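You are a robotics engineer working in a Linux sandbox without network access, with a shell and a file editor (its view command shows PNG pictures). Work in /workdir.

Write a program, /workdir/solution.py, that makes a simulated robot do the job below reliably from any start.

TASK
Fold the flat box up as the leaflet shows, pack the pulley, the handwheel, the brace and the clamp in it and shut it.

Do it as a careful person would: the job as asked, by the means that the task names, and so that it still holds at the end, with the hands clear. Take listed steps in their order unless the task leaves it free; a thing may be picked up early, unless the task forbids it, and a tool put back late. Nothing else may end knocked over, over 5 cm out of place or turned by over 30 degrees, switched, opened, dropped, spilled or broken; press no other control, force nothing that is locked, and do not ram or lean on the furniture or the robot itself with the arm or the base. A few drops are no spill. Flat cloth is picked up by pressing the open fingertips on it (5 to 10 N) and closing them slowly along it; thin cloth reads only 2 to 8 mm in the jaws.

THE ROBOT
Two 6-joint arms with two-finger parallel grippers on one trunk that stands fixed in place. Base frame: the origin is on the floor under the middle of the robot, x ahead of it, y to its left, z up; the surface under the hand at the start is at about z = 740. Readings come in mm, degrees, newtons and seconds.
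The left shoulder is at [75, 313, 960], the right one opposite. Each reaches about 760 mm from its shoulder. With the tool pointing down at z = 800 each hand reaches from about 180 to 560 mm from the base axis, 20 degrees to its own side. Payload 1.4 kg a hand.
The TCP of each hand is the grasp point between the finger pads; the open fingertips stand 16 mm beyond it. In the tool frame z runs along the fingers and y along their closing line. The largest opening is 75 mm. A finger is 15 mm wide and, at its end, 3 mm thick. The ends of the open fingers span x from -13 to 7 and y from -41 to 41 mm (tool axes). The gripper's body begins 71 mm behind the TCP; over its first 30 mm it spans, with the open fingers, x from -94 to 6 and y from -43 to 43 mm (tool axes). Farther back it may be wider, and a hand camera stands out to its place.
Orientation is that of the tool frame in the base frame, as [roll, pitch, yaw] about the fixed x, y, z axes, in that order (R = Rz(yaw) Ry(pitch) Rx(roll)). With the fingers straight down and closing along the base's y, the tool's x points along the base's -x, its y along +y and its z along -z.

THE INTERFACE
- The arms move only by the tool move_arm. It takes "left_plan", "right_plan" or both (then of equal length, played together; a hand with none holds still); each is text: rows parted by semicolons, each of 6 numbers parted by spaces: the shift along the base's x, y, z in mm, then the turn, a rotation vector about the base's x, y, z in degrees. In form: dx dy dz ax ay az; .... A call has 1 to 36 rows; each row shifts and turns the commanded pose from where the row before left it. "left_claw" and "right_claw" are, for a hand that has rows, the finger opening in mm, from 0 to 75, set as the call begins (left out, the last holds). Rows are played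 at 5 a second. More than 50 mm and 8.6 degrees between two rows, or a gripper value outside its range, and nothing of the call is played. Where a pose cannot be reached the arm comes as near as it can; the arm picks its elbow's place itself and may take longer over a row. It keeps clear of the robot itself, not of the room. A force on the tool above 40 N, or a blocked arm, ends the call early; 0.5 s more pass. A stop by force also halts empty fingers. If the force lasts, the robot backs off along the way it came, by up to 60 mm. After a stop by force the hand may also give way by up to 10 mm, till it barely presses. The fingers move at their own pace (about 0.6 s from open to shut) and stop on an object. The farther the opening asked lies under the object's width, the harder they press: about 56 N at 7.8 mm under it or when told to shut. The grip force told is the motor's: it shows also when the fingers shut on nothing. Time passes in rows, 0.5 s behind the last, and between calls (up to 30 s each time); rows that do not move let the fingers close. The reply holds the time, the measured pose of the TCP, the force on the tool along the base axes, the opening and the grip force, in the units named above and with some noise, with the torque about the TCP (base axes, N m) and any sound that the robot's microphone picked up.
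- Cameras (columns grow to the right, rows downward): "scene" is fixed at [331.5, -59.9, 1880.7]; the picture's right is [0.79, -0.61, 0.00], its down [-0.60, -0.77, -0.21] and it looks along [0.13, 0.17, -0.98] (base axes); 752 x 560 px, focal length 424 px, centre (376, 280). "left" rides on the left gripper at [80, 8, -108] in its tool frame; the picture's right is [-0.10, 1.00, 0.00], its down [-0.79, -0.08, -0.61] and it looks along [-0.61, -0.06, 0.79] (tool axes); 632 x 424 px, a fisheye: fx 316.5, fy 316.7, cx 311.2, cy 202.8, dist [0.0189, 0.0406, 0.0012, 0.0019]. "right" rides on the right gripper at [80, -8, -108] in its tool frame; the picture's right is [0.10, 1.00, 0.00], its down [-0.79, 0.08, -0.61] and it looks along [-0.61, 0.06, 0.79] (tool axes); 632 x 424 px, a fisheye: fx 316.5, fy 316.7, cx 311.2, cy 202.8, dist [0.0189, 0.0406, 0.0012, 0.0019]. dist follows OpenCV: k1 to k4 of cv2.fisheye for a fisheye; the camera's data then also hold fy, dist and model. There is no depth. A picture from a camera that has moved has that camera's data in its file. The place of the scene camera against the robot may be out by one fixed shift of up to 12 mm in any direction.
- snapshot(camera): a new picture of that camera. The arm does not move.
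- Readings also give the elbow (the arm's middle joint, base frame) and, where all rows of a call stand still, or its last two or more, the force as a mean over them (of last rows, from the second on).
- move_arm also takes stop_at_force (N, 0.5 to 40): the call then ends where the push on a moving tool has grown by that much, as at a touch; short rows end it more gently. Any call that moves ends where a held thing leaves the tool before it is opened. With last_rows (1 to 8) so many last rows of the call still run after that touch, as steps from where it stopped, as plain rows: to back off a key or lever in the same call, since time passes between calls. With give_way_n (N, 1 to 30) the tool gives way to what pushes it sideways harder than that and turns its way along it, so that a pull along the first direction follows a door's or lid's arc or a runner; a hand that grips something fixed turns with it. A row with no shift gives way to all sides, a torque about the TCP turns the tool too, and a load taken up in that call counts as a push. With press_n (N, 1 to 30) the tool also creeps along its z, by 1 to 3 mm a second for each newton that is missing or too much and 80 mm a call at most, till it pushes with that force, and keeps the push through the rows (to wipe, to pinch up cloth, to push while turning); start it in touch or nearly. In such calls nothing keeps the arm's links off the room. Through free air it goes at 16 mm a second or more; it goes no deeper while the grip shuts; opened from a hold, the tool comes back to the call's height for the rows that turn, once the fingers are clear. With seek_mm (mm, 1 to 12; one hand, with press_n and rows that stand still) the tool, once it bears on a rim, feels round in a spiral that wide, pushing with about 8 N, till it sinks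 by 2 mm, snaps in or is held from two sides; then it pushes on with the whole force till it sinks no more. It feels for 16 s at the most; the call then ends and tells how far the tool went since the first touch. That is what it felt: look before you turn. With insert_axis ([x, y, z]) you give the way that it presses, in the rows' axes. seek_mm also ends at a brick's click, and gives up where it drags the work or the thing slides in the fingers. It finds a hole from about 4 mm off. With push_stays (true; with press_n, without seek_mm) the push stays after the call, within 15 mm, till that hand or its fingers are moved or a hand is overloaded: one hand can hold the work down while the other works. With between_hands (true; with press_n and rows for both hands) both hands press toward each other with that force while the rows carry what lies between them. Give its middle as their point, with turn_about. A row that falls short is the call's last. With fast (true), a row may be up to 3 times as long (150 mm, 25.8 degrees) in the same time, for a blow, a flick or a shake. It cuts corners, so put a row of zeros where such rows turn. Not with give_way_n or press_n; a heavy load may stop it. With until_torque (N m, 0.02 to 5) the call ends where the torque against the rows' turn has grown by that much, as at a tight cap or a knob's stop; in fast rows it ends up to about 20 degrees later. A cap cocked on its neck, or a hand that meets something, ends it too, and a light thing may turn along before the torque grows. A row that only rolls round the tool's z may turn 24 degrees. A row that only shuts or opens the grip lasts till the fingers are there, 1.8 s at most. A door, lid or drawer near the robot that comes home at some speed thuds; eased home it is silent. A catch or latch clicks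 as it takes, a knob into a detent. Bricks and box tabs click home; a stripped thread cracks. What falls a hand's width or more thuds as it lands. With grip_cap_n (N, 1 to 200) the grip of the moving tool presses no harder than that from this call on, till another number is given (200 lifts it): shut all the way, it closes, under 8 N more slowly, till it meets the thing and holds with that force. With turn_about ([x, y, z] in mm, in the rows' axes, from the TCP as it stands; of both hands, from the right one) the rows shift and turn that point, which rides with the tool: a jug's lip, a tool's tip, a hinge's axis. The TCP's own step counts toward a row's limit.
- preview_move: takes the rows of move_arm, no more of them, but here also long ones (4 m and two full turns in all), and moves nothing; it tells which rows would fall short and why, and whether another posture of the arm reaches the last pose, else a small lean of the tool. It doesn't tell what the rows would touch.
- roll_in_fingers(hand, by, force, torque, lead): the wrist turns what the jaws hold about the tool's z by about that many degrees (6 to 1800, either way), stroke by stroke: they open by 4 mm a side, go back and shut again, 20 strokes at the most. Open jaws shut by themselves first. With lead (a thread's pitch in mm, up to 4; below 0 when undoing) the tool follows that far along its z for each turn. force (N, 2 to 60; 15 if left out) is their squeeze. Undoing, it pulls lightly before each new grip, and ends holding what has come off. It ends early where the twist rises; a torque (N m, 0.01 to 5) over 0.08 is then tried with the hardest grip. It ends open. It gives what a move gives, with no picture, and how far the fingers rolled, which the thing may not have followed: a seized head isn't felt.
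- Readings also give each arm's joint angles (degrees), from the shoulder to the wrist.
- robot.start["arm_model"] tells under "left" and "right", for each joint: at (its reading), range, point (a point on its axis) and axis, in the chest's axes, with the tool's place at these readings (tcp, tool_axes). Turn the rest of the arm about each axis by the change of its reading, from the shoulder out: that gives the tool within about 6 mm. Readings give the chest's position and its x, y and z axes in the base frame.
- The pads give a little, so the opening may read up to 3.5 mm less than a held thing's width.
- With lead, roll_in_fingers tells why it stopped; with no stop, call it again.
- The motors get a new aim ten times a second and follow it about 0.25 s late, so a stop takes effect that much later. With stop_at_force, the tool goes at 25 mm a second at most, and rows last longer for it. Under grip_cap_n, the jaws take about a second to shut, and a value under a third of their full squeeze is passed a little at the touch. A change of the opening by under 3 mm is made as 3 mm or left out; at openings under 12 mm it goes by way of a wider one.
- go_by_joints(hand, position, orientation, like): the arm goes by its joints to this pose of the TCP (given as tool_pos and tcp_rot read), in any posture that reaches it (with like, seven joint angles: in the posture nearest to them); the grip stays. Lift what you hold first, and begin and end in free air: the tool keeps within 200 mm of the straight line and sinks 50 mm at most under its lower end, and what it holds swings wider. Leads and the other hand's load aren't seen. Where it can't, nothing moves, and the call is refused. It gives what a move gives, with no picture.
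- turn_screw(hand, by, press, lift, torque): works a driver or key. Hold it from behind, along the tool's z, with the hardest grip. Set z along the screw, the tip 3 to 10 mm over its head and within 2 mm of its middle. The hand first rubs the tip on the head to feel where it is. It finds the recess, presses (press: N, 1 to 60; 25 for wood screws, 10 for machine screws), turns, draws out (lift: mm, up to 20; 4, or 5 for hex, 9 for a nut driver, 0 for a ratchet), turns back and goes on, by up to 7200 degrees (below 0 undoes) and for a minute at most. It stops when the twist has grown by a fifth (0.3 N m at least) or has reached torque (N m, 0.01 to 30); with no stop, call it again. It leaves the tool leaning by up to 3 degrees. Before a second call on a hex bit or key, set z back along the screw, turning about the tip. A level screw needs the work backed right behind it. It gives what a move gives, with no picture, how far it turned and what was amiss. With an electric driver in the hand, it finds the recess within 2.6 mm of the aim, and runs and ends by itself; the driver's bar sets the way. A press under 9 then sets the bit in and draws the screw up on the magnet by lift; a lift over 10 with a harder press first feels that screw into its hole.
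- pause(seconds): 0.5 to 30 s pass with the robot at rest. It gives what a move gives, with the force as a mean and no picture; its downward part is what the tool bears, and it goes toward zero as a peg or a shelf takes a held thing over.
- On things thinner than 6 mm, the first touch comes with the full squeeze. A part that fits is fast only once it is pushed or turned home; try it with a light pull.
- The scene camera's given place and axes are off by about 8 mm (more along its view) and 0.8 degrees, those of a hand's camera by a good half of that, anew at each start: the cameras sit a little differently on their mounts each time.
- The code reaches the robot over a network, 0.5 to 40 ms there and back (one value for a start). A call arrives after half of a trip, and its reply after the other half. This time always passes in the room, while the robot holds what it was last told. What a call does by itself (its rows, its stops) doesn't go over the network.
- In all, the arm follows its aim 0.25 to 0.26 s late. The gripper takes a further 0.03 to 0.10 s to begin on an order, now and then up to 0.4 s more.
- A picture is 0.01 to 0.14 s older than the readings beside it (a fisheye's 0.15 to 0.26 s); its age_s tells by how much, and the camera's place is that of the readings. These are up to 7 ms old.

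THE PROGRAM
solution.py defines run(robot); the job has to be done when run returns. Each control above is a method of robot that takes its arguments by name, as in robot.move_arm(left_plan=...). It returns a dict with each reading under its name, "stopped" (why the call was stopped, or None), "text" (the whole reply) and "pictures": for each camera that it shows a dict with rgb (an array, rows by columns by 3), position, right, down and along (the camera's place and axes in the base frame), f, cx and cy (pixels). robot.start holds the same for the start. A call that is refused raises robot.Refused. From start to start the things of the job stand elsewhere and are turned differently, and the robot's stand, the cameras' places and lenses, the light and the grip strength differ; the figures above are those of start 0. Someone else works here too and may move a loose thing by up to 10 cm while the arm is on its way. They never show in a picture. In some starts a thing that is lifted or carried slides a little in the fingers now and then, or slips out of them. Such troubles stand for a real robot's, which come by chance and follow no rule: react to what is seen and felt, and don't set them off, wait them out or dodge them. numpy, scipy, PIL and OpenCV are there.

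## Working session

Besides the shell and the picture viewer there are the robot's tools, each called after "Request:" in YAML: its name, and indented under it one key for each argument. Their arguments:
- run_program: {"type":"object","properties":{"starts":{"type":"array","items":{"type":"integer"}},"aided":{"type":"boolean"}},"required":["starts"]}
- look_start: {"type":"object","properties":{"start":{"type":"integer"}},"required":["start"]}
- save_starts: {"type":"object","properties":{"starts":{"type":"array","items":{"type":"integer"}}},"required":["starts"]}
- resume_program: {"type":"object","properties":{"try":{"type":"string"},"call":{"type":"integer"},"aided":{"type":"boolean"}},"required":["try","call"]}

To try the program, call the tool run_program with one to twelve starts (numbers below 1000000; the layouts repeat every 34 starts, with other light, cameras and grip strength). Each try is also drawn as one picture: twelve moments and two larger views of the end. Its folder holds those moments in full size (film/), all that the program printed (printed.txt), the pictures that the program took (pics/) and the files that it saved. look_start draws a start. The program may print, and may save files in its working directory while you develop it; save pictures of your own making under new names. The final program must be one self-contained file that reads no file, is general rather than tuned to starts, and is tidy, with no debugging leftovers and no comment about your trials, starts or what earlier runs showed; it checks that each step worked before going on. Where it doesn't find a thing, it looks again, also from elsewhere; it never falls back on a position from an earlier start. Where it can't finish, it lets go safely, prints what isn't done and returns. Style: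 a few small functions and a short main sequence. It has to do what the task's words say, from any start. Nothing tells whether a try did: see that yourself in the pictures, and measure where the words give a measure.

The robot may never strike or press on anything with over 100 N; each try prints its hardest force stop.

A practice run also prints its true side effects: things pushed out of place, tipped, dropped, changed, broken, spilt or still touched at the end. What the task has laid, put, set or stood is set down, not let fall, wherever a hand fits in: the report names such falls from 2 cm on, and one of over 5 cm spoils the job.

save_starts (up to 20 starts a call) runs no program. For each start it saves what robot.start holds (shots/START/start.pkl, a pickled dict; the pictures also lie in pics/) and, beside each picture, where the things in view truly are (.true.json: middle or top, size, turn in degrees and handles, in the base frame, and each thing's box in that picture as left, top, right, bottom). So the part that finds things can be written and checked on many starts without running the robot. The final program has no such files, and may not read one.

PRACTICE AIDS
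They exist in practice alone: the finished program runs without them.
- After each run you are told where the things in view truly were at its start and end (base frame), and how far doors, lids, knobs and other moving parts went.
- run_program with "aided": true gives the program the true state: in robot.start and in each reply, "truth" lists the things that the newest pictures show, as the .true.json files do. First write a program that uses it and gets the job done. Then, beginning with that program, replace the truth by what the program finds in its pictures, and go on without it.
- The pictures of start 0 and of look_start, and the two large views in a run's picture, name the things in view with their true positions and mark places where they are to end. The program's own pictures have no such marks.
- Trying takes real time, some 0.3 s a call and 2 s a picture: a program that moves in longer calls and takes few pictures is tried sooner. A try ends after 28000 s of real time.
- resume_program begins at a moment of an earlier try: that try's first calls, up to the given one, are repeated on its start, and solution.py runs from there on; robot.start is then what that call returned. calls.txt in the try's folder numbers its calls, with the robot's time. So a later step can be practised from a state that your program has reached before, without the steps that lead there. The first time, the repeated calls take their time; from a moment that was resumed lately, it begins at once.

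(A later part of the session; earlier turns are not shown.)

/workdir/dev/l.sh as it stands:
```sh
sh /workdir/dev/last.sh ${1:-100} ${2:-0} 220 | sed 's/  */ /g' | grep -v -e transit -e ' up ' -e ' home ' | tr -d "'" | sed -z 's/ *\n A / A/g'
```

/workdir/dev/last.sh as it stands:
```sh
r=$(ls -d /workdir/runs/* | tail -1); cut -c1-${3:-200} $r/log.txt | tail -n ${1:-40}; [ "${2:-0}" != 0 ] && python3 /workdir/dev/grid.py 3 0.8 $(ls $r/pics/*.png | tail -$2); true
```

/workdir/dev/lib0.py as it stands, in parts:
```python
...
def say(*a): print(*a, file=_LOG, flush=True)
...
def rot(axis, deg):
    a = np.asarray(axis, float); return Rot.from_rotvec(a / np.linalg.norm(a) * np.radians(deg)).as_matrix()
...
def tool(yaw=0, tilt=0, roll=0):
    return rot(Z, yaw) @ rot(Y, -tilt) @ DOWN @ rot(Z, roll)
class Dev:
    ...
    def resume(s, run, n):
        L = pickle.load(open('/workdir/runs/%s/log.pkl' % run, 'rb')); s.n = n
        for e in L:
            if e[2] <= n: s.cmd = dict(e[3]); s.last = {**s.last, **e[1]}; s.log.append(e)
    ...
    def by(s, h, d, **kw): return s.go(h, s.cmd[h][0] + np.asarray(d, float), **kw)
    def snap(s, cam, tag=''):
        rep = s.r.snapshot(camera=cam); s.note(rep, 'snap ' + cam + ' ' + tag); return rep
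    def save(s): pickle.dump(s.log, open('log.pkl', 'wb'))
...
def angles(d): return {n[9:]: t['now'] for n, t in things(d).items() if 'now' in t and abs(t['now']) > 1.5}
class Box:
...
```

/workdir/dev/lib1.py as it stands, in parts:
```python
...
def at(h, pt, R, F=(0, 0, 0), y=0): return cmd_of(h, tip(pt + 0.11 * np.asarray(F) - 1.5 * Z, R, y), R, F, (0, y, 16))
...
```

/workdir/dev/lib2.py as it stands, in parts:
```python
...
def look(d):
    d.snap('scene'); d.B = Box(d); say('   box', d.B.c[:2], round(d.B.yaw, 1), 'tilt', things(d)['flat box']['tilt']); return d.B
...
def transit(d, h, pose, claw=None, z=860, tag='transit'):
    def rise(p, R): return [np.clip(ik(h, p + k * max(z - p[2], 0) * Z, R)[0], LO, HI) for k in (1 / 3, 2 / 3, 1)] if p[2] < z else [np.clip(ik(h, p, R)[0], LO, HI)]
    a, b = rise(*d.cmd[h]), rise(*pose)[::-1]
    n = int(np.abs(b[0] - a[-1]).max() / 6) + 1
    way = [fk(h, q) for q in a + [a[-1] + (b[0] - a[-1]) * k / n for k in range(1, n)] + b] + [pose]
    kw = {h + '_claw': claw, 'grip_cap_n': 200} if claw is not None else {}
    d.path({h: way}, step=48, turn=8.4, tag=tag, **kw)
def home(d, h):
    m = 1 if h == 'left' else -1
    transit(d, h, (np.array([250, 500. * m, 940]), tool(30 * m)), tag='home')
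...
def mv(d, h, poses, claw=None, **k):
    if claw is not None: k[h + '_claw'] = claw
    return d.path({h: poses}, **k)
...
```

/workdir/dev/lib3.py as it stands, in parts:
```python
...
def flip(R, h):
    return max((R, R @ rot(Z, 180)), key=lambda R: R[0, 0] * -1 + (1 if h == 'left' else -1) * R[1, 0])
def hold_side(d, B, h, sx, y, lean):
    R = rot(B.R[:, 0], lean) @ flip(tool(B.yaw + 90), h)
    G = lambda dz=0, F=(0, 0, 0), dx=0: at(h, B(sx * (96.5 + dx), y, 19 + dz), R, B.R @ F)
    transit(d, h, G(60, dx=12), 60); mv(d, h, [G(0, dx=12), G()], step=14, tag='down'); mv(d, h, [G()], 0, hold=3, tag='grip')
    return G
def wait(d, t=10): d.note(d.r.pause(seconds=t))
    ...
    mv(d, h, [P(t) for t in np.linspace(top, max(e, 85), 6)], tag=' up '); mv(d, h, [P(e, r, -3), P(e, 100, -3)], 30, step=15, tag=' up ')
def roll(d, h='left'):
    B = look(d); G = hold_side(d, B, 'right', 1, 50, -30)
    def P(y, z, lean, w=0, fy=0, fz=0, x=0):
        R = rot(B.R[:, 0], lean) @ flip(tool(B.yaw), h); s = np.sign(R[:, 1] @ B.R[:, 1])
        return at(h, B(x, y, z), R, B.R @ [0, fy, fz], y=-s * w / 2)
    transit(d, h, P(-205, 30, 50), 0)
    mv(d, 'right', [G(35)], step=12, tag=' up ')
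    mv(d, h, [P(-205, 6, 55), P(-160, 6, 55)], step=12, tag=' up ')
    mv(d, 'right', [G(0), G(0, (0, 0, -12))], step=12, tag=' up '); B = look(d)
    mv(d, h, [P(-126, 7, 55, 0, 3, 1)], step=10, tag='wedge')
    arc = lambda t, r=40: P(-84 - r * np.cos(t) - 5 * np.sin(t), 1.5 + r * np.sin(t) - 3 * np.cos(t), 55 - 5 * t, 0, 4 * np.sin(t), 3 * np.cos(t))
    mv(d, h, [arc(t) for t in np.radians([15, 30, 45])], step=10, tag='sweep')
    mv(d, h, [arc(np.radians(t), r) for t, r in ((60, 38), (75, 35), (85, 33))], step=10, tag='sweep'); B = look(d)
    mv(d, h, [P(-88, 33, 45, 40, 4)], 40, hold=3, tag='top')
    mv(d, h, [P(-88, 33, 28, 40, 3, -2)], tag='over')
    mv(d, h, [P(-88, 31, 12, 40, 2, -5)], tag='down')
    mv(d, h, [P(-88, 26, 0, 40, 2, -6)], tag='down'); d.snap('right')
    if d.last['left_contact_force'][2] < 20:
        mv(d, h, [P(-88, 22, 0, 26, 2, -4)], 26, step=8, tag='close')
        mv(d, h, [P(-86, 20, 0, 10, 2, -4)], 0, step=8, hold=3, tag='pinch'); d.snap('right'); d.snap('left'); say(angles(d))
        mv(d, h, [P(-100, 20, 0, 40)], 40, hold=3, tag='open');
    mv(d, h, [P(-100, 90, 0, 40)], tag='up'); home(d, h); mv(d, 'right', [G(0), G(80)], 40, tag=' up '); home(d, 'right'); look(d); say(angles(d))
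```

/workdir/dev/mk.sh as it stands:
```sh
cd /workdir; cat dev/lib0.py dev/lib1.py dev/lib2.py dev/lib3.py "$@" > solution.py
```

```bash
cd /workdir; sh dev/l.sh 200 | grep -v -e '^ box' -e '^ear' | cut -c1-220; tail -1 runs/053_start5/calls.txt
```

```text
226 pin r tip [ -3 210 -1] F [ 0 0 -26] w 60.1 g 0 
230 twist l tip [ 72 -45 28] F [-4 5 1] w 2.2 g 58 {lid: 2.6, right front ear: 143.4, right side: 84.8, back wall: -3.1}
238 twist l tip [-61 -45 28] F [-5 -4 -3] w 2.2 g 58 {lid: 8.1, left front ear: 141.2, left side: 90.8, front wall: 2.4, back wall: -10.4}
246 pin l tip [ 2 -163 2] F [ -2 2 -22] w 59.8 g 0 
250 twist r tip [73 48 24] F [ 3 0 -2] w 2.2 g 58 {right back ear: 143.8, right side: 86.5}
257 twist r tip [-76 48 25] F [-2 -1 -1] w 2.2 g 58 {left back ear: 143.7, left side: 84.2}
264 {lid flap: 64.5, left lid wing: 67.1, right back ear: 81.1, left back ear: 80.4}
267 down r tip [91 49 14] F [-3 0 -2] w 60.1 g 0 
268 grip r tip [88 48 14] F [-1 0 0] w 2.2 g 57 {right side: 87.5}
274 wedge l tip [ -1 -130 9] F [-2 12 -6] w 0.0 g 44 {inner wall: 15.7, wall top: 25.8, front wall: 8.2}
275 sweep l tip [ -1 -122 24] F [7 7 4] w 0.0 g 44 {wall top: 20.0, inner wall: 8.8, front wall: 27.3}
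276 sweep l tip [ 0 -95 30] F [-4 6 2] w 0.0 g 44 {wall top: 9.6, front wall: 61.9, inner wall: 3.5, right front ear: 87.7, left front ear: 83.6, left side: 81.7}
278 top l tip [ -1 -90 31] F [-2 12 2] w 39.2 g 0 {front wall: 90.8, right side: 92.0, right front ear: 96.9, left front ear: 92.4}
279 over l tip [ -2 -93 31] F [-5 14 -3] w 39.2 g 0 {right side: 89.7, right front ear: 112.2, left front ear: 97.2}
280 down l tip [ -2 -95 31] F [ -2 15 -10] w 39.2 g 0 
281 down l tip [ -2 -97 34] F [ 3 13 -21] w 38.9 g 0 {wall top: 16.8, inner wall: 8.0, right front ear: 114.0}
{lid flap: 64.5, left lid wing: 67.1, right back ear: 81.0, left back ear: 80.4}
287 597.7 s snapshot
```

```bash
cd /workdir; python3 - <<'EOF'
s=open('dev/lib3.py').read(); s=s[:s.index('def roll')]
s+='''def roll(d, h='left'):
    B = look(d); G = hold_side(d, B, 'right', 1, 50, -30)
    def P(y, z, lean, w=0, fy=0, fz=0, x=0):
        R = rot(B.R[:, 0], lean) @ flip(tool(B.yaw), h); s = np.sign(R[:, 1] @ B.R[:, 1])
        return at(h, B(x, y, z), R, B.R @ [0, fy, fz], y=s * w / 2)
    transit(d, h, P(-205, 30, 50), 0)
    mv(d, 'right', [G(35)], step=12, tag=' up ')
    mv(d, h, [P(-205, 6, 55), P(-160, 6, 55)], step=12, tag=' up ')
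    mv(d, 'right', [G(0), G(0, (0, -3, -16))], step=12, tag=' up '); B = look(d)
    mv(d, h, [P(-130, 9, 55, 0, 3, 1)], step=10, tag='wedge')
    arc = lambda t, r=44: P(-84 - r * np.cos(t) - 5 * np.sin(t), 1.5 + r * np.sin(t) - 3 * np.cos(t), 55 - 5 * t, 0, 7 * np.sin(t), 4 * np.cos(t))
    mv(d, h, [arc(t) for t in np.radians([15, 30, 45, 60, 75, 90])], step=10, hold=1, tag='sweep'); wait(d); B = look(d)
    mv(d, h, [P(-104, 50, 50, 0, 2), P(-108, 72, 50, 0, 1)], step=10, tag='slide')
    mv(d, h, [P(-96, 77, 50, 38, 2), P(-79, 71, 50, 38, 2, -2)], 38, step=8, tag='top')
    mv(d, h, [P(-67, 57, 42, 38, 2, -4)], step=8, tag='over')
    mv(d, h, [P(-60, 43, 25, 38, 2, -6)], step=8, tag='down')
    mv(d, h, [P(-60, 30, 12, 34, 2, -6)], 34, step=8, tag='down'); d.snap('right')
    if d.last['left_contact_force'][2] < 25:
        mv(d, h, [P(-66, 22, 3, 22, 2, -4)], 22, step=8, tag='close')
        mv(d, h, [P(-76, 20, 0, 10, 0, -4)], 0, step=8, hold=3, tag='pinch'); d.snap('right'); d.snap('left'); say(angles(d))
        mv(d, h, [P(-61, 20, 0, 40)], 40, hold=3, tag='open');
    mv(d, h, [P(-61, 90, 0, 40)], tag='up'); home(d, h); mv(d, 'right', [G(0), G(80)], 40, tag=' up '); home(d, 'right'); look(d); say(angles(d))
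'''
open('dev/lib3.py','w').write(s)
EOF
cat > dev/e21.py <<'EOF'
def run(robot):
    d = Dev(robot); d.resume('053_start5', 264); roll(d); d.save()
EOF
sh dev/mk.sh dev/e21.py
```

```text
(no output)
```

Request:
resume_program:
  try: "053_start5"
  call: 264
  aided: true

```text
start 5: the program ran to its end; ended at 611 s after 24 calls; force stops 0; side effects: none; picture: runs/054_start5/film.png
truly, at the start (base frame, mm): flat box middle [483.0, -30.0, 741.0], turned 174.0 degrees; pulley middle [395.0, 237.0, 753.0], turned 27.0 degrees; flat box inside top [483.0, -31.0, 743.0], turned 174.0 degrees; handwheel middle [465.0, 272.0, 753.0], turned 37.0 degrees; brace middle [360.0, 306.0, 753.0], turned 19.0 degrees; clamp middle [429.0, 342.0, 753.0], turned 52.0 degrees; order tray middle [412.0, 289.0, 745.0], turned 27.0 degrees; flat box right side middle [363.0, -16.0, 741.0], turned to 0.0 degrees (shut 90.0, open 0.0); flat box right back ear middle [351.0, -123.0, 741.0], turned to 0.0 degrees (shut 90.0, open 0.0); flat box right front ear middle [375.0, 93.0, 741.0], turned to -0.0 degrees (shut 90.0, open 0.0); flat box right lid wing middle [349.0, -230.0, 741.0], turned to 0.0 degrees (shut 90.0, open 0.0); flat box inner wall middle [501.0, 132.0, 741.0], turned to 0.0 degrees (shut 90.0, open 0.0); flat box back wall middle [471.0, -137.0, 741.0], turned to -0.0 degrees (shut 90.0, open 0.0); flat box wall top middle [498.0, 105.0, 741.0], turned to -0.0 degrees (shut 90.0, open 0.0); flat box front wall middle [495.0, 78.0, 741.0], turned to -0.0 degrees (shut 90.0, open 0.0); flat box lid middle [459.0, -240.0, 741.0], turned to 0.0 degrees (shut 90.0, open 0.0)
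truly, at the end (base frame, mm): flat box middle [421.0, -97.0, 741.0], turned 177.0 degrees; pulley middle [395.0, 237.0, 753.0], turned 27.0 degrees; flat box inside top [421.0, -98.0, 743.0], turned 177.0 degrees; handwheel middle [465.0, 272.0, 753.0], turned 37.0 degrees; brace middle [360.0, 306.0, 753.0], turned 19.0 degrees; clamp middle [429.0, 342.0, 753.0], turned 52.0 degrees; flat box lid flap middle [405.0, -395.0, 759.0], turned to 64.5 degrees (shut 90.0, open 0.0); flat box right lid wing middle [299.0, -305.0, 742.0], turned to 1.1 degrees (shut 90.0, open 0.0); folded teal t-shirt middle [461.0, -641.0, 771.0], turned -89.0 degrees; folded teal t-shirt middle [470.0, -637.0, 750.0], turned -91.0 degrees; flat box lid middle [410.0, -308.0, 742.0], turned to -0.4 degrees (shut 90.0, open 0.0); order tray middle [412.0, 289.0, 745.0], turned 27.0 degrees; flat box left lid wing middle [509.0, -316.0, 759.0], turned to 67.1 degrees (shut 90.0, open 0.0); flat box right back ear middle [334.0, -177.0, 774.0], turned to 81.0 degrees (shut 90.0, open 0.0); flat box back wall middle [415.0, -205.0, 742.0], turned to 0.3 degrees (shut 90.0, open 0.0); flat box left back ear middle [490.0, -185.0, 769.0], turned to 80.4 degrees (shut 90.0, open 0.0)
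truly, parts that move: flat box right side turns from 90 (shut) to 0 (open) degrees: 0 at the start, 0 to 88.9 on the way, 65.7 at the end; flat box right back ear turns from 90 (shut) to 0 (open) degrees: 0 at the start, 0 to 143.9 on the way, 81 at the end; flat box right front ear turns from 90 (shut) to 0 (open) degrees: -0 at the start, -0 to 149.9 on the way, 87.6 at the end; flat box right lid wing turns from 90 (shut) to 0 (open) degrees: 0 at the start, 0 to 1.1 on the way, 1.1 at the end; flat box inner wall turns from 90 (shut) to 0 (open) degrees: 0 at the start, 0 to 14.1 on the way, 1.4 at the end; flat box back wall turns from 90 (shut) to 0 (open) degrees: -0 at the start, -10.4 to 0.4 on the way, 0.3 at the end; flat box wall top turns from 90 (shut) to 0 (open) degrees: -0 at the start, -0.4 to 22.9 on the way, 8.6 at the end; flat box front wall turns from 90 (shut) to 0 (open) degrees: -0 at the start, -0.5 to 92.4 on the way, 51.4 at the end
```

```bash
cd /workdir; sh dev/l.sh 200 | grep -v -e '^ear' | cut -c1-220; tail -1 runs/054_start5/calls.txt
```

```text
 box [412. -89.] 180.0 tilt 0
267 down r tip [91 49 14] F [-3 0 -1] w 60.1 g 0 
268 grip r tip [89 48 14] F [1 2 0] w 2.2 g 58 {right side: 87.7}
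 box [416.6 -94. ] 178.9 tilt 0
274 wedge l tip [ 1 -133 10] F [-3 9 -5] w 0.0 g 44 {inner wall: 14.1, wall top: 15.3, front wall: 13.9}
275 sweep l tip [ 2 -84 49] F [0 3 0] w 0.0 g 45 {wall top: 6.5, front wall: 83.8, right front ear: 89.1, left front ear: 88.4, left side: 81.8}
 box [419.4 -98. ] 177.0 tilt 0
278 slide l tip [ 1 -109 67] F [ 1 -1 1] w 0.0 g 44 {front wall: 67.9, right front ear: 87.9, left front ear: 85.0}
279 top l tip [ 1 -94 51] F [-6 3 -2] w 37.8 g 0 {wall top: 7.7, inner wall: 1.8, front wall: 90.4, right front ear: 89.9, left front ear: 90.6}
280 over l tip [ 1 -93 41] F [ -1 16 -11] w 37.8 g 0 {wall top: 14.2, front wall: 91.7, left front ear: 99.9, right front ear: 117.0}
281 down l tip [ 2 -94 43] F [ 4 20 -28] w 37.4 g 0 {wall top: 20.8, left front ear: 106.1, right front ear: 149.9}
282 down l tip [ 5 -95 41] F [ 2 17 -33] w 32.8 g 0 {wall top: 22.9}
 box [421. -97.] 177.0 tilt 0
{lid flap: 64.5, left lid wing: 67.1, right back ear: 81.0, left back ear: 80.4}
288 610.5 s snapshot
```

```bash
cd /workdir; python3 - <<'EOF'
s=open('dev/lib3.py').read(); a=s.index("    mv(d, h, [P(-104, 50, 50"); b=s.index("    if d.last['left_contact_force'][2] < 25")
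s=s[:a]+'''    def top(wall, a, r, lean, w, f, fy=0):
        wall, a = np.radians([wall, a]); n = np.array([np.sin(a), np.cos(a)])
        q = np.array([-84 - 48.5 * np.cos(wall) - r * np.cos(a), 4 + 48.5 * np.sin(wall) + r * np.sin(a)]) - 3 * n
        return P(*q, lean, w, f * n[0] + fy, f * n[1])
    mv(d, h, [P(-104, 50, 50, 0, 2), top(65, 70, 42, 50, 0, 1)], step=10, tag='slide')
    mv(d, h, [top(90, 95, 42, 50, 0, 4), top(90, 120, 41, 50, 0, 6), top(90, 145, 40, 50, 0, 6)], step=8, tag='top')
    mv(d, h, [top(82, 160, 39, 45, 45, 6)], 45, step=8, hold=2, tag='back')
    mv(d, h, [top(76, 175, 38, 38, 45, 6, 1)], step=8, tag='over')
    mv(d, h, [top(76, 200, 37, 22, 42, 7, 3)], 42, step=8, tag='down')
    mv(d, h, [top(80, 225, 36, 12, 34, 7, 5)], 34, step=8, tag='down'); d.snap('right')
'''+s[b:]
open('dev/lib3.py','w').write(s)
EOF
sh dev/mk.sh dev/e21.py
```

```text
(no output)
```

Request:
resume_program:
  try: "053_start5"
  call: 264
  aided: true

```text
start 5: the program ran to its end; ended at 617 s after 30 calls; force stops 0; side effects: none; picture: runs/055_start5/film.png
truly, at the start (base frame, mm): flat box middle [483.0, -30.0, 741.0], turned 174.0 degrees; pulley middle [395.0, 237.0, 753.0], turned 27.0 degrees; flat box inside top [483.0, -31.0, 743.0], turned 174.0 degrees; handwheel middle [465.0, 272.0, 753.0], turned 37.0 degrees; brace middle [360.0, 306.0, 753.0], turned 19.0 degrees; clamp middle [429.0, 342.0, 753.0], turned 52.0 degrees; order tray middle [412.0, 289.0, 745.0], turned 27.0 degrees; flat box right side middle [363.0, -16.0, 741.0], turned to 0.0 degrees (shut 90.0, open 0.0); flat box right back ear middle [351.0, -123.0, 741.0], turned to 0.0 degrees (shut 90.0, open 0.0); flat box right front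 ear middle [375.0, 93.0, 741.0], turned to -0.0 degrees (shut 90.0, open 0.0); flat box right lid wing middle [349.0, -230.0, 741.0], turned to 0.0 degrees (shut 90.0, open 0.0); flat box inner wall middle [501.0, 132.0, 741.0], turned to 0.0 degrees (shut 90.0, open 0.0); flat box back wall middle [471.0, -137.0, 741.0], turned to -0.0 degrees (shut 90.0, open 0.0); flat box wall top middle [498.0, 105.0, 741.0], turned to -0.0 degrees (shut 90.0, open 0.0); flat box front wall middle [495.0, 78.0, 741.0], turned to -0.0 degrees (shut 90.0, open 0.0); flat box lid middle [459.0, -240.0, 741.0], turned to 0.0 degrees (shut 90.0, open 0.0)
truly, at the end (base frame, mm): flat box middle [418.0, -82.0, 741.0], turned -179.0 degrees; pulley middle [395.0, 237.0, 753.0], turned 27.0 degrees; flat box inside top [418.0, -84.0, 743.0], turned -179.0 degrees; handwheel middle [465.0, 272.0, 753.0], turned 37.0 degrees; brace middle [360.0, 306.0, 753.0], turned 19.0 degrees; clamp middle [429.0, 342.0, 753.0], turned 52.0 degrees; flat box lid flap middle [421.0, -381.0, 759.0], turned to 64.5 degrees (shut 90.0, open 0.0); flat box right lid wing middle [310.0, -298.0, 742.0], turned to 0.8 degrees (shut 90.0, open 0.0); folded teal t-shirt middle [461.0, -641.0, 771.0], turned -89.0 degrees; folded teal t-shirt middle [470.0, -637.0, 750.0], turned -91.0 degrees; flat box lid middle [420.0, -293.0, 742.0], turned to -0.2 degrees (shut 90.0, open 0.0); order tray middle [412.0, 289.0, 745.0], turned 27.0 degrees; flat box left lid wing middle [520.0, -296.0, 759.0], turned to 67.1 degrees (shut 90.0, open 0.0); flat box right back ear middle [337.0, -168.0, 774.0], turned to 81.0 degrees (shut 90.0, open 0.0); flat box back wall middle [419.0, -190.0, 742.0], turned to 0.1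 degrees (shut 90.0, open 0.0); fan carrier middle [636.0, 639.0, 764.0], turned 0.0 degrees
truly, parts that move: flat box right side turns from 90 (shut) to 0 (open) degrees: 0 at the start, 0 to 91.6 on the way, 65.7 at the end; flat box right back ear turns from 90 (shut) to 0 (open) degrees: 0 at the start, 0 to 81.1 on the way, 81 at the end; flat box right front ear turns from 90 (shut) to 0 (open) degrees: -0 at the start, -0 to 100.8 on the way, 85.3 at the end; flat box right lid wing turns from 90 (shut) to 0 (open) degrees: 0 at the start, 0 to 0.9 on the way, 0.8 at the end; flat box inner wall turns from 90 (shut) to 0 (open) degrees: 0 at the start, 0 to 62.7 on the way, 30.6 at the end; flat box back wall turns from 90 (shut) to 0 (open) degrees: -0 at the start, -1.3 to 0.4 on the way, 0.1 at the end; flat box wall top turns from 90 (shut) to 0 (open) degrees: -0 at the start, -0.3 to 96.3 on the way, 53.6 at the end; flat box front wall turns from 90 (shut) to 0 (open) degrees: -0 at the start, -0 to 90.6 on the way, 51 at the end
```

```bash
cd /workdir; sh dev/l.sh 200 | tail -n +6 | cut -c1-220; tail -1 runs/055_start5/calls.txt
```

```text
275 sweep l tip [ 0 -84 49] F [-2 4 -1] w 0.0 g 45 {wall top: 7.5, front wall: 85.4, right front ear: 89.3, left front ear: 88.7, left side: 81.7}
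 box [418.4 -97.2] 177.2 tilt 0
278 slide l tip [ 1 -121 83] F [ 0 -1 1] w 0.0 g 45 {front wall: 62.4, right front ear: 87.6, left front ear: 83.7}
279 top l tip [ 1 -52 76] F [-4 4 -6] w 0.0 g 44 {inner wall: 13.0, wall top: 37.3, front wall: 90.6, right front ear: 90.7, left front ear: 94.4}
280 back l tip [ -2 -57 66] F [ 1 -2 -11] w 44.6 g 0 {inner wall: 10.6, wall top: 92.1, front wall: 78.8, right front ear: 88.8, left front ear: 88.8, left side: 89.2}
281 over l tip [ -1 -57 64] F [ -3 -3 -14] w 44.3 g 0 
282 down l tip [ -1 -53 54] F [ 0 -2 -21] w 40.3 g 0 {inner wall: 11.8, front wall: 82.1, left front ear: 92.4, right front ear: 92.6}
283 down l tip [ 0 -52 47] F [ 0 0 -25] w 33.1 g 0 {inner wall: 14.0, front wall: 85.9, right side: 90.7, right front ear: 96.6, left front ear: 94.7, left side: 90.5}
285 close l tip [ 1 -51 41] F [ -1 1 -27] w 22.0 g 0 {inner wall: 15.8, wall top: 90.8, front wall: 90.2, right front ear: 100.8, left front ear: 92.6, left side: 89.4}
286 pinch l tip [ 1 -63 36] F [ 0 0 -27] w 0.0 g 45 {wall top: 85.2, inner wall: 34.3, right front ear: 98.5, left front ear: 90.6}
{wall top: 84.6, inner wall: 36.0, front wall: 90.3, right back ear: 81.0, right side: 91.6, right front ear: 98.3, left front ear: 90.6, left side: 89.0, left back ear: 80.4}
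289 open l tip [ 3 -57 24] F [-5 -3 -4] w 39.6 g 0 {inner wall: 62.7, wall top: 96.3, front wall: 88.7, right front ear: 89.5, left front ear: 89.5}
 box [418. -82.] -179.0 tilt 0
{lid flap: 64.5, left lid wing: 67.1, right back ear: 81.0}
294 617.2 s snapshot
```

```bash
cd /workdir; python3 - <<'EOF'
s=open('dev/lib3.py').read(); a=s.index("    mv(d, h, [top(90, 95"); b=s.index("    if d.last['left_contact_force'][2] < 25")
s=s[:a]+'''    mv(d, h, [top(70, 75, 42, 45, 62, 1)], 62, hold=1, tag='open')
    mv(d, h, [top(90, 95, 42, 45, 62, 4), top(90, 120, 41, 42, 62, 6), top(88, 145, 39, 38, 62, 6)], step=8, tag='top')
    mv(d, h, [top(82, 160, 38, 34, 62, 6), top(78, 177, 37, 28, 52, 6)], 52, step=8, tag='over')
    mv(d, h, [top(78, 200, 36, 18, 42, 7, 2)], 42, step=8, tag='down')
    mv(d, h, [top(80, 225, 35, 10, 33, 7, 5)], 33, step=8, tag='down'); d.snap('right')
'''+s[b:]
open('dev/lib3.py','w').write(s)
EOF
sh dev/mk.sh dev/e21.py
```

```text
(no output)
```

Request:
resume_program:
  try: "053_start5"
  call: 264
  aided: true

```text
start 5: the program ran to its end; ended at 616 s after 30 calls; force stops 0; side effects: none; picture: runs/056_start5/film.png
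truly, at the start (base frame, mm): flat box middle [483.0, -30.0, 741.0], turned 174.0 degrees; pulley middle [395.0, 237.0, 753.0], turned 27.0 degrees; flat box inside top [483.0, -31.0, 743.0], turned 174.0 degrees; handwheel middle [465.0, 272.0, 753.0], turned 37.0 degrees; brace middle [360.0, 306.0, 753.0], turned 19.0 degrees; clamp middle [429.0, 342.0, 753.0], turned 52.0 degrees; order tray middle [412.0, 289.0, 745.0], turned 27.0 degrees; flat box right side middle [363.0, -16.0, 741.0], turned to 0.0 degrees (shut 90.0, open 0.0); flat box right back ear middle [351.0, -123.0, 741.0], turned to 0.0 degrees (shut 90.0, open 0.0); flat box right front ear middle [375.0, 93.0, 741.0], turned to -0.0 degrees (shut 90.0, open 0.0); flat box right lid wing middle [349.0, -230.0, 741.0], turned to 0.0 degrees (shut 90.0, open 0.0); flat box inner wall middle [501.0, 132.0, 741.0], turned to 0.0 degrees (shut 90.0, open 0.0); flat box back wall middle [471.0, -137.0, 741.0], turned to -0.0 degrees (shut 90.0, open 0.0); flat box wall top middle [498.0, 105.0, 741.0], turned to -0.0 degrees (shut 90.0, open 0.0); flat box front wall middle [495.0, 78.0, 741.0], turned to -0.0 degrees (shut 90.0, open 0.0); flat box lid middle [459.0, -240.0, 741.0], turned to 0.0 degrees (shut 90.0, open 0.0)
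truly, at the end (base frame, mm): flat box middle [420.0, -95.0, 741.0], turned 178.0 degrees; pulley middle [395.0, 237.0, 753.0], turned 27.0 degrees; flat box inside top [420.0, -97.0, 743.0], turned 178.0 degrees; handwheel middle [465.0, 272.0, 753.0], turned 37.0 degrees; brace middle [360.0, 306.0, 753.0], turned 19.0 degrees; clamp middle [429.0, 342.0, 753.0], turned 52.0 degrees; flat box lid flap middle [407.0, -393.0, 759.0], turned to 64.5 degrees (shut 90.0, open 0.0); flat box right lid wing middle [300.0, -304.0, 742.0], turned to 1.0 degrees (shut 90.0, open 0.0); folded teal t-shirt middle [461.0, -641.0, 771.0], turned -89.0 degrees; folded teal t-shirt middle [470.0, -637.0, 750.0], turned -91.0 degrees; flat box lid middle [411.0, -306.0, 742.0], turned to -0.3 degrees (shut 90.0, open 0.0); order tray middle [412.0, 289.0, 745.0], turned 27.0 degrees; flat box left lid wing middle [510.0, -313.0, 759.0], turned to 67.1 degrees (shut 90.0, open 0.0); flat box right back ear middle [334.0, -176.0, 774.0], turned to 81.0 degrees (shut 90.0, open 0.0); flat box back wall middle [415.0, -203.0, 742.0], turned to 0.2 degrees (shut 90.0, open 0.0); flat box left back ear middle [487.0, -183.0, 767.0], turned to 80.4 degrees (shut 90.0, open 0.0)
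truly, parts that move: flat box right side turns from 90 (shut) to 0 (open) degrees: 0 at the start, 0 to 89.4 on the way, 65.7 at the end; flat box right back ear turns from 90 (shut) to 0 (open) degrees: 0 at the start, 0 to 81.1 on the way, 81 at the end; flat box right front ear turns from 90 (shut) to 0 (open) degrees: -0 at the start, -0 to 93.4 on the way, 85.3 at the end; flat box right lid wing turns from 90 (shut) to 0 (open) degrees: 0 at the start, 0 to 1 on the way, 1 at the end; flat box inner wall turns from 90 (shut) to 0 (open) degrees: 0 at the start, 0 to 71.7 on the way, 35.4 at the end; flat box back wall turns from 90 (shut) to 0 (open) degrees: -0 at the start, -1.3 to 0.4 on the way, 0.2 at the end; flat box wall top turns from 90 (shut) to 0 (open) degrees: -0 at the start, -0.3 to 94.2 on the way, 50.2 at the end; flat box front wall turns from 90 (shut) to 0 (open) degrees: -0 at the start, -0 to 90.6 on the way, 50.7 at the end
```

```bash
cd /workdir; sh dev/l.sh 200 | tail -n +8 | cut -c1-260; tail -1 runs/056_start5/calls.txt
```

```text
278 slide l tip [ 1 -122 83] F [2 1 2] w 0.0 g 45 {front wall: 62.3, right front ear: 87.5, left front ear: 83.7}
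279 open l tip [ 0 -135 67] F [-6 0 -1] w 61.6 g 0 {inner wall: 1.8, front wall: 68.3, left front ear: 85.1}
280 top l tip [ -1 -77 58] F [-3 3 -6] w 61.9 g 1 {wall top: 33.8, inner wall: 13.5, front wall: 90.6, right front ear: 90.3, left front ear: 93.9}
281 over l tip [ -3 -75 45] F [-2 1 -6] w 52.2 g 2 {wall top: 63.9, inner wall: 12.3, left front ear: 96.9, left side: 83.9}
282 down l tip [ -3 -73 36] F [ 5 -2 -8] w 42.5 g 2 {wall top: 89.1, inner wall: 15.1, front wall: 86.9, left front ear: 92.7, right front ear: 93.4, left side: 89.4}
283 down l tip [ -2 -75 26] F [-5 2 -8] w 34.2 g 1 {inner wall: 41.6, left front ear: 89.4, right front ear: 89.4}
285 close l tip [ -1 -74 23] F [-6 7 -9] w 22.7 g 4 {wall top: 94.2, inner wall: 56.9, front wall: 88.4}
286 pinch l tip [ -1 -77 22] F [ -2 6 -10] w 16.6 g 53 {wall top: 90.2, inner wall: 71.6}
{wall top: 90.2, inner wall: 71.7, front wall: 88.7, right back ear: 81.0, right side: 89.1, left front ear: 89.5, right front ear: 89.5, left side: 89.5}
289 open l tip [ 0 -76 21] F [ 0 0 -1] w 39.6 g 1 {inner wall: 57.6, wall top: 84.9}
 box [420. -95.] 178.0 tilt 0
{lid flap: 64.5, left lid wing: 67.1, right back ear: 81.0, left back ear: 80.4}
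294 616.1 s snapshot
```

```bash
cd /workdir; cat > dev/e24.py <<'EOF'
def run(robot):
    d = Dev(robot); d.resume('056_start5', 285); d.B = B = Box(d); B = look(d); h = 'left'
    def P(y, z, lean, w=0, fy=0, fz=0, x=0):
        R = rot(B.R[:, 0], lean) @ flip(tool(B.yaw), h); s = np.sign(R[:, 1] @ B.R[:, 1])
        return at(h, B(x, y, z), R, B.R @ [0, fy, fz], y=s * w / 2)
    mv(d, h, [P(-52, 11, 0, 36)], 36, step=6, hold=1, tag='low')
    mv(d, h, [P(-60, 11, 0, 26), P(-66, 13, -4, 20), P(-76, 17, -8, 10)], 0, step=4, hold=3, tag='pinch'); say(d.last['text'][-300:])
    d.snap('right'); d.snap('left'); say(angles(d))
    mv(d, h, [P(-61, 16, 0, 40)], 40, hold=3, tag='open')
    mv(d, h, [P(-61, 90, 0, 40)], tag='up'); home(d, h); mv(d, 'right', [d.cmd['right']], 40, hold=2, tag=' up '); d.by('right', 90 * Z); home(d, 'right'); look(d); say(angles(d))
    d.save()
EOF
sh dev/mk.sh dev/e24.py
```

```text
(no output)
```

Request:
resume_program:
  try: "056_start5"
  call: 285
  aided: true

```text
start 5: the program ran to its end; ended at 619 s after 12 calls; force stops 0; side effects: none; picture: runs/057_start5/film.png
truly, at the start (base frame, mm): flat box middle [483.0, -30.0, 741.0], turned 174.0 degrees; pulley middle [395.0, 237.0, 753.0], turned 27.0 degrees; flat box inside top [483.0, -31.0, 743.0], turned 174.0 degrees; handwheel middle [465.0, 272.0, 753.0], turned 37.0 degrees; brace middle [360.0, 306.0, 753.0], turned 19.0 degrees; clamp middle [429.0, 342.0, 753.0], turned 52.0 degrees; order tray middle [412.0, 289.0, 745.0], turned 27.0 degrees; flat box right side middle [363.0, -16.0, 741.0], turned to 0.0 degrees (shut 90.0, open 0.0); flat box right back ear middle [351.0, -123.0, 741.0], turned to 0.0 degrees (shut 90.0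, open 0.0); flat box right front ear middle [375.0, 93.0, 741.0], turned to -0.0 degrees (shut 90.0, open 0.0); flat box right lid wing middle [349.0, -230.0, 741.0], turned to 0.0 degrees (shut 90.0, open 0.0); flat box inner wall middle [501.0, 132.0, 741.0], turned to 0.0 degrees (shut 90.0, open 0.0); flat box back wall middle [471.0, -137.0, 741.0], turned to -0.0 degrees (shut 90.0, open 0.0); flat box wall top middle [498.0, 105.0, 741.0], turned to -0.0 degrees (shut 90.0, open 0.0); flat box front wall middle [495.0, 78.0, 741.0], turned to -0.0 degrees (shut 90.0, open 0.0); flat box lid middle [459.0, -240.0, 741.0], turned to 0.0 degrees (shut 90.0, open 0.0)
truly, at the end (base frame, mm): flat box middle [419.0, -93.0, 741.0], turned 178.0 degrees; pulley middle [395.0, 237.0, 753.0], turned 27.0 degrees; flat box inside top [419.0, -94.0, 743.0], turned 178.0 degrees; handwheel middle [465.0, 272.0, 753.0], turned 37.0 degrees; brace middle [360.0, 306.0, 753.0], turned 19.0 degrees; clamp middle [429.0, 342.0, 753.0], turned 52.0 degrees; flat box lid flap middle [409.0, -391.0, 759.0], turned to 64.5 degrees (shut 90.0, open 0.0); flat box right lid wing middle [302.0, -303.0, 742.0], turned to 0.9 degrees (shut 90.0, open 0.0); folded teal t-shirt middle [461.0, -641.0, 771.0], turned -89.0 degrees; folded teal t-shirt middle [470.0, -637.0, 750.0], turned -91.0 degrees; flat box lid middle [412.0, -304.0, 742.0], turned to -0.4 degrees (shut 90.0, open 0.0); order tray middle [412.0, 289.0, 745.0], turned 27.0 degrees; flat box left lid wing middle [511.0, -310.0, 759.0], turned to 67.1 degrees (shut 90.0, open 0.0); flat box right back ear middle [336.0, -176.0, 773.0], turned to 79.6 degrees (shut 90.0, open 0.0); flat box back wall middle [415.0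, -201.0, 742.0], turned to 0.3 degrees (shut 90.0, open 0.0); flat box left back ear middle [488.0, -180.0, 767.0], turned to 80.4 degrees (shut 90.0, open 0.0)
truly, parts that move: flat box right side turns from 90 (shut) to 0 (open) degrees: 0 at the start, 0 to 89.4 on the way, 69.8 at the end; flat box right back ear turns from 90 (shut) to 0 (open) degrees: 0 at the start, 0 to 81.1 on the way, 79.6 at the end; flat box right front ear turns from 90 (shut) to 0 (open) degrees: -0 at the start, -0 to 93.4 on the way, 86 at the end; flat box right lid wing turns from 90 (shut) to 0 (open) degrees: 0 at the start, 0 to 0.9 on the way, 0.9 at the end; flat box inner wall turns from 90 (shut) to 0 (open) degrees: 0 at the start, 0 to 111 on the way, 54.4 at the end; flat box back wall turns from 90 (shut) to 0 (open) degrees: -0 at the start, -1.3 to 0.6 on the way, 0.3 at the end; flat box wall top turns from 90 (shut) to 0 (open) degrees: -0 at the start, -0.3 to 94.2 on the way, 48.1 at the end; flat box front wall turns from 90 (shut) to 0 (open) degrees: -0 at the start, -0 to 90.6 on the way, 50.1 at the end
```

```bash
cd /workdir; sh dev/l.sh 200 | cut -c1-260; tail -1 runs/057_start5/calls.txt; ls runs/057_start5/pics/*png
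```

```text
 box [418.4 -96. ] 177.6 tilt 0
287 low l tip [ -1 -67 12] F [ 2 -2 -2] w 35.6 g 1 {inner wall: 52.6, front wall: 88.1, wall top: 92.0, right back ear: 81.0, right side: 89.2, left front ear: 89.5, left side: 89.3, left back ear: 80.
288 pinch l tip [ -1 -79 17] F [ 3 3 -2] w 9.4 g 58 {inner wall: 111.0, front wall: 90.5, wall top: 69.0}
angles: [22.5, 21.4, 0.0, 134.9, 12.4, 62.6, -64.6]
right_elbow: [167.0, -256.1, 1206.0]
left joints allow a turn about the tools z of: [0.0, -80.0]
chest position: [-0.4, 0.1, 960.2]
chest axes: [[1.0, 0.0, 0.0003], [0.0, 1.0, -0.0001], [-0.0003, 0.0001, 1.0]]
stops so far: 10, the hardest at 59 N
{inner wall: 111.0, front wall: 90.5, wall top: 69.0, right back ear: 81.0, right side: 89.4, right front ear: 90.0, left front ear: 90.0, left side: 89.0}
291 open l tip [ 1 -75 13] F [-2 0 1] w 40.3 g 1 {inner wall: 80.0, front wall: 86.6, wall top: 66.7, right front ear: 89.3}
295 r tip [103 51 94] F [-2 -2 1] w 40.0 g 0 {right back ear: 79.6}
 box [419. -93.] 178.0 tilt 0
{lid flap: 64.5, left lid wing: 67.1, right back ear: 79.6, left back ear: 80.4}
297 618.8 s snapshot
runs/057_start5/pics/341_scene.png
runs/057_start5/pics/344_right.png
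runs/057_start5/pics/345_left.png
runs/057_start5/pics/352_scene.png
```

```bash
cd /workdir; cat > dev/e24.py <<'EOF'
def run(robot):
    d = Dev(robot); d.resume('057_start5', 288); d.B = B = Box(d); B = look(d); h = 'left'
    def P(y, z, lean, w=0, fy=0, fz=0, x=0):
        R = rot(B.R[:, 0], lean) @ flip(tool(B.yaw), h); s = np.sign(R[:, 1] @ B.R[:, 1])
        return at(h, B(x, y, z), R, B.R @ [0, fy, fz], y=s * w / 2)
    mv(d, h, [P(-76, 17, -3, 10)], 0, grip_cap_n=14, hold=3, tag='ease')
    mv(d, h, [P(-76, 14, 0, 10, 0, -8), P(-76, 10, 2, 10, 0, -14)], step=3, hold=2, tag='down'); say([l for l in d.last['text'].split('\n') if 'heard' in l or 'ound' in l])
    mv(d, h, [P(-76, 10, 0, 10, 0, 0)], 0, grip_cap_n=200, hold=3, tag='pinch')
    d.snap('left'); say(angles(d))
    mv(d, h, [P(-61, 16, 0, 40)], 40, hold=3, tag='open')
    mv(d, h, [P(-61, 90, 0, 40)], tag='up'); home(d, h); mv(d, 'right', [d.cmd['right']], 40, hold=2, tag=' up '); d.by('right', 90 * Z); home(d, 'right'); look(d); say(angles(d))
    d.save()
EOF
sh dev/mk.sh dev/e24.py
```

```text
(no output)
```

Request:
resume_program:
  try: "057_start5"
  call: 288
  aided: true

```text
start 5: the program ran to its end; ended at 624 s after 12 calls; force stops 0; side effects: none; picture: runs/058_start5/film.png
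truly, at the start (base frame, mm): flat box middle [483.0, -30.0, 741.0], turned 174.0 degrees; pulley middle [395.0, 237.0, 753.0], turned 27.0 degrees; flat box inside top [483.0, -31.0, 743.0], turned 174.0 degrees; handwheel middle [465.0, 272.0, 753.0], turned 37.0 degrees; brace middle [360.0, 306.0, 753.0], turned 19.0 degrees; clamp middle [429.0, 342.0, 753.0], turned 52.0 degrees; order tray middle [412.0, 289.0, 745.0], turned 27.0 degrees; flat box right side middle [363.0, -16.0, 741.0], turned to 0.0 degrees (shut 90.0, open 0.0); flat box right back ear middle [351.0, -123.0, 741.0], turned to 0.0 degrees (shut 90.0, open 0.0); flat box right front ear middle [375.0, 93.0, 741.0], turned to -0.0 degrees (shut 90.0, open 0.0); flat box right lid wing middle [349.0, -230.0, 741.0], turned to 0.0 degrees (shut 90.0, open 0.0); flat box inner wall middle [501.0, 132.0, 741.0], turned to 0.0 degrees (shut 90.0, open 0.0); flat box back wall middle [471.0, -137.0, 741.0], turned to -0.0 degrees (shut 90.0, open 0.0); flat box wall top middle [498.0, 105.0, 741.0], turned to -0.0 degrees (shut 90.0, open 0.0); flat box front wall middle [495.0, 78.0, 741.0], turned to -0.0 degrees (shut 90.0, open 0.0); flat box lid middle [459.0, -240.0, 741.0], turned to 0.0 degrees (shut 90.0, open 0.0)
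truly, at the end (base frame, mm): flat box middle [419.0, -95.0, 741.0], turned 178.0 degrees; pulley middle [395.0, 237.0, 753.0], turned 27.0 degrees; flat box inside top [419.0, -96.0, 743.0], turned 178.0 degrees; handwheel middle [465.0, 272.0, 753.0], turned 37.0 degrees; brace middle [360.0, 306.0, 753.0], turned 19.0 degrees; clamp middle [429.0, 342.0, 753.0], turned 52.0 degrees; flat box lid flap middle [406.0, -393.0, 759.0], turned to 64.5 degrees (shut 90.0, open 0.0); flat box right lid wing middle [299.0, -304.0, 742.0], turned to 0.8 degrees (shut 90.0, open 0.0); folded teal t-shirt middle [461.0, -641.0, 771.0], turned -89.0 degrees; folded teal t-shirt middle [470.0, -637.0, 750.0], turned -91.0 degrees; flat box lid middle [410.0, -306.0, 742.0], turned to -0.4 degrees (shut 90.0, open 0.0); order tray middle [412.0, 289.0, 745.0], turned 27.0 degrees; flat box left lid wing middle [509.0, -313.0, 759.0], turned to 67.1 degrees (shut 90.0, open 0.0); flat box right back ear middle [345.0, -176.0, 766.0], turned to 81.0 degrees (shut 90.0, open 0.0); flat box back wall middle [414.0, -203.0, 742.0], turned to 0.3 degrees (shut 90.0, open 0.0); flat box left back ear middle [486.0, -183.0, 766.0], turned to 80.4 degrees (shut 90.0, open 0.0)
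truly, parts that move: flat box right side turns from 90 (shut) to 0 (open) degrees: 0 at the start, 0 to 89.4 on the way, 88.8 at the end; flat box right back ear turns from 90 (shut) to 0 (open) degrees: 0 at the start, 0 to 81 on the way, 81 at the end; flat box right front ear turns from 90 (shut) to 0 (open) degrees: -0 at the start, -0 to 90 on the way, 89.6 at the end; flat box right lid wing turns from 90 (shut) to 0 (open) degrees: 0 at the start, 0 to 0.9 on the way, 0.8 at the end; flat box inner wall turns from 90 (shut) to 0 (open) degrees: 0 at the start, 0 to 111 on the way, 98.3 at the end; flat box back wall turns from 90 (shut) to 0 (open) degrees: -0 at the start, -0 to 0.6 on the way, 0.3 at the end; flat box wall top turns from 90 (shut) to 0 (open) degrees: -0 at the start, -0 to 94.2 on the way, 80.7 at the end; flat box front wall turns from 90 (shut) to 0 (open) degrees: -0 at the start, -0 to 90.5 on the way, 89.5 at the end
```

```bash
cd /workdir; sh dev/l.sh 200 | cut -c1-260; tail -1 runs/058_start5/calls.txt; ls runs/058_start5/pics/*png
```

```text
 box [419.4 -96.8] 176.8 tilt 1
290 ease l tip [ 0 -81 14] F [ 4 -1 1] w 9.4 g 11 {inner wall: 110.1, front wall: 90.4, wall top: 69.9, right back ear: 81.0, right side: 88.9, right front ear: 89.9, left front ear: 89.9, left side:
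291 down l tip [ 0 -83 6] F [ 1 -2 -16] w 9.4 g 12 [heard: click, click] {inner wall: 100.1, wall top: 80.3}
[heard: click, click]
292 pinch l tip [ 0 -81 9] F [-1 2 -2] w 8.6 g 58 {wall top: 81.4}
{front wall: 89.6, inner wall: 99.2, wall top: 81.4, right back ear: 81.0, right side: 88.8, right front ear: 89.6, left front ear: 89.6, left side: 89.0}
294 open l tip [ 1 -81 12] F [ 4 -2 1] w 39.6 g 0 {inner wall: 98.3}
298 r tip [104 52 95] F [ 0 -1 2] w 40.0 g 0 
 box [419. -95.] 178.0 tilt 0
{lid flap: 64.5, left lid wing: 67.1, right back ear: 81.0, left back ear: 80.4}
300 624.3 s snapshot
runs/058_start5/pics/345_scene.png
runs/058_start5/pics/349_left.png
runs/058_start5/pics/356_scene.png
```

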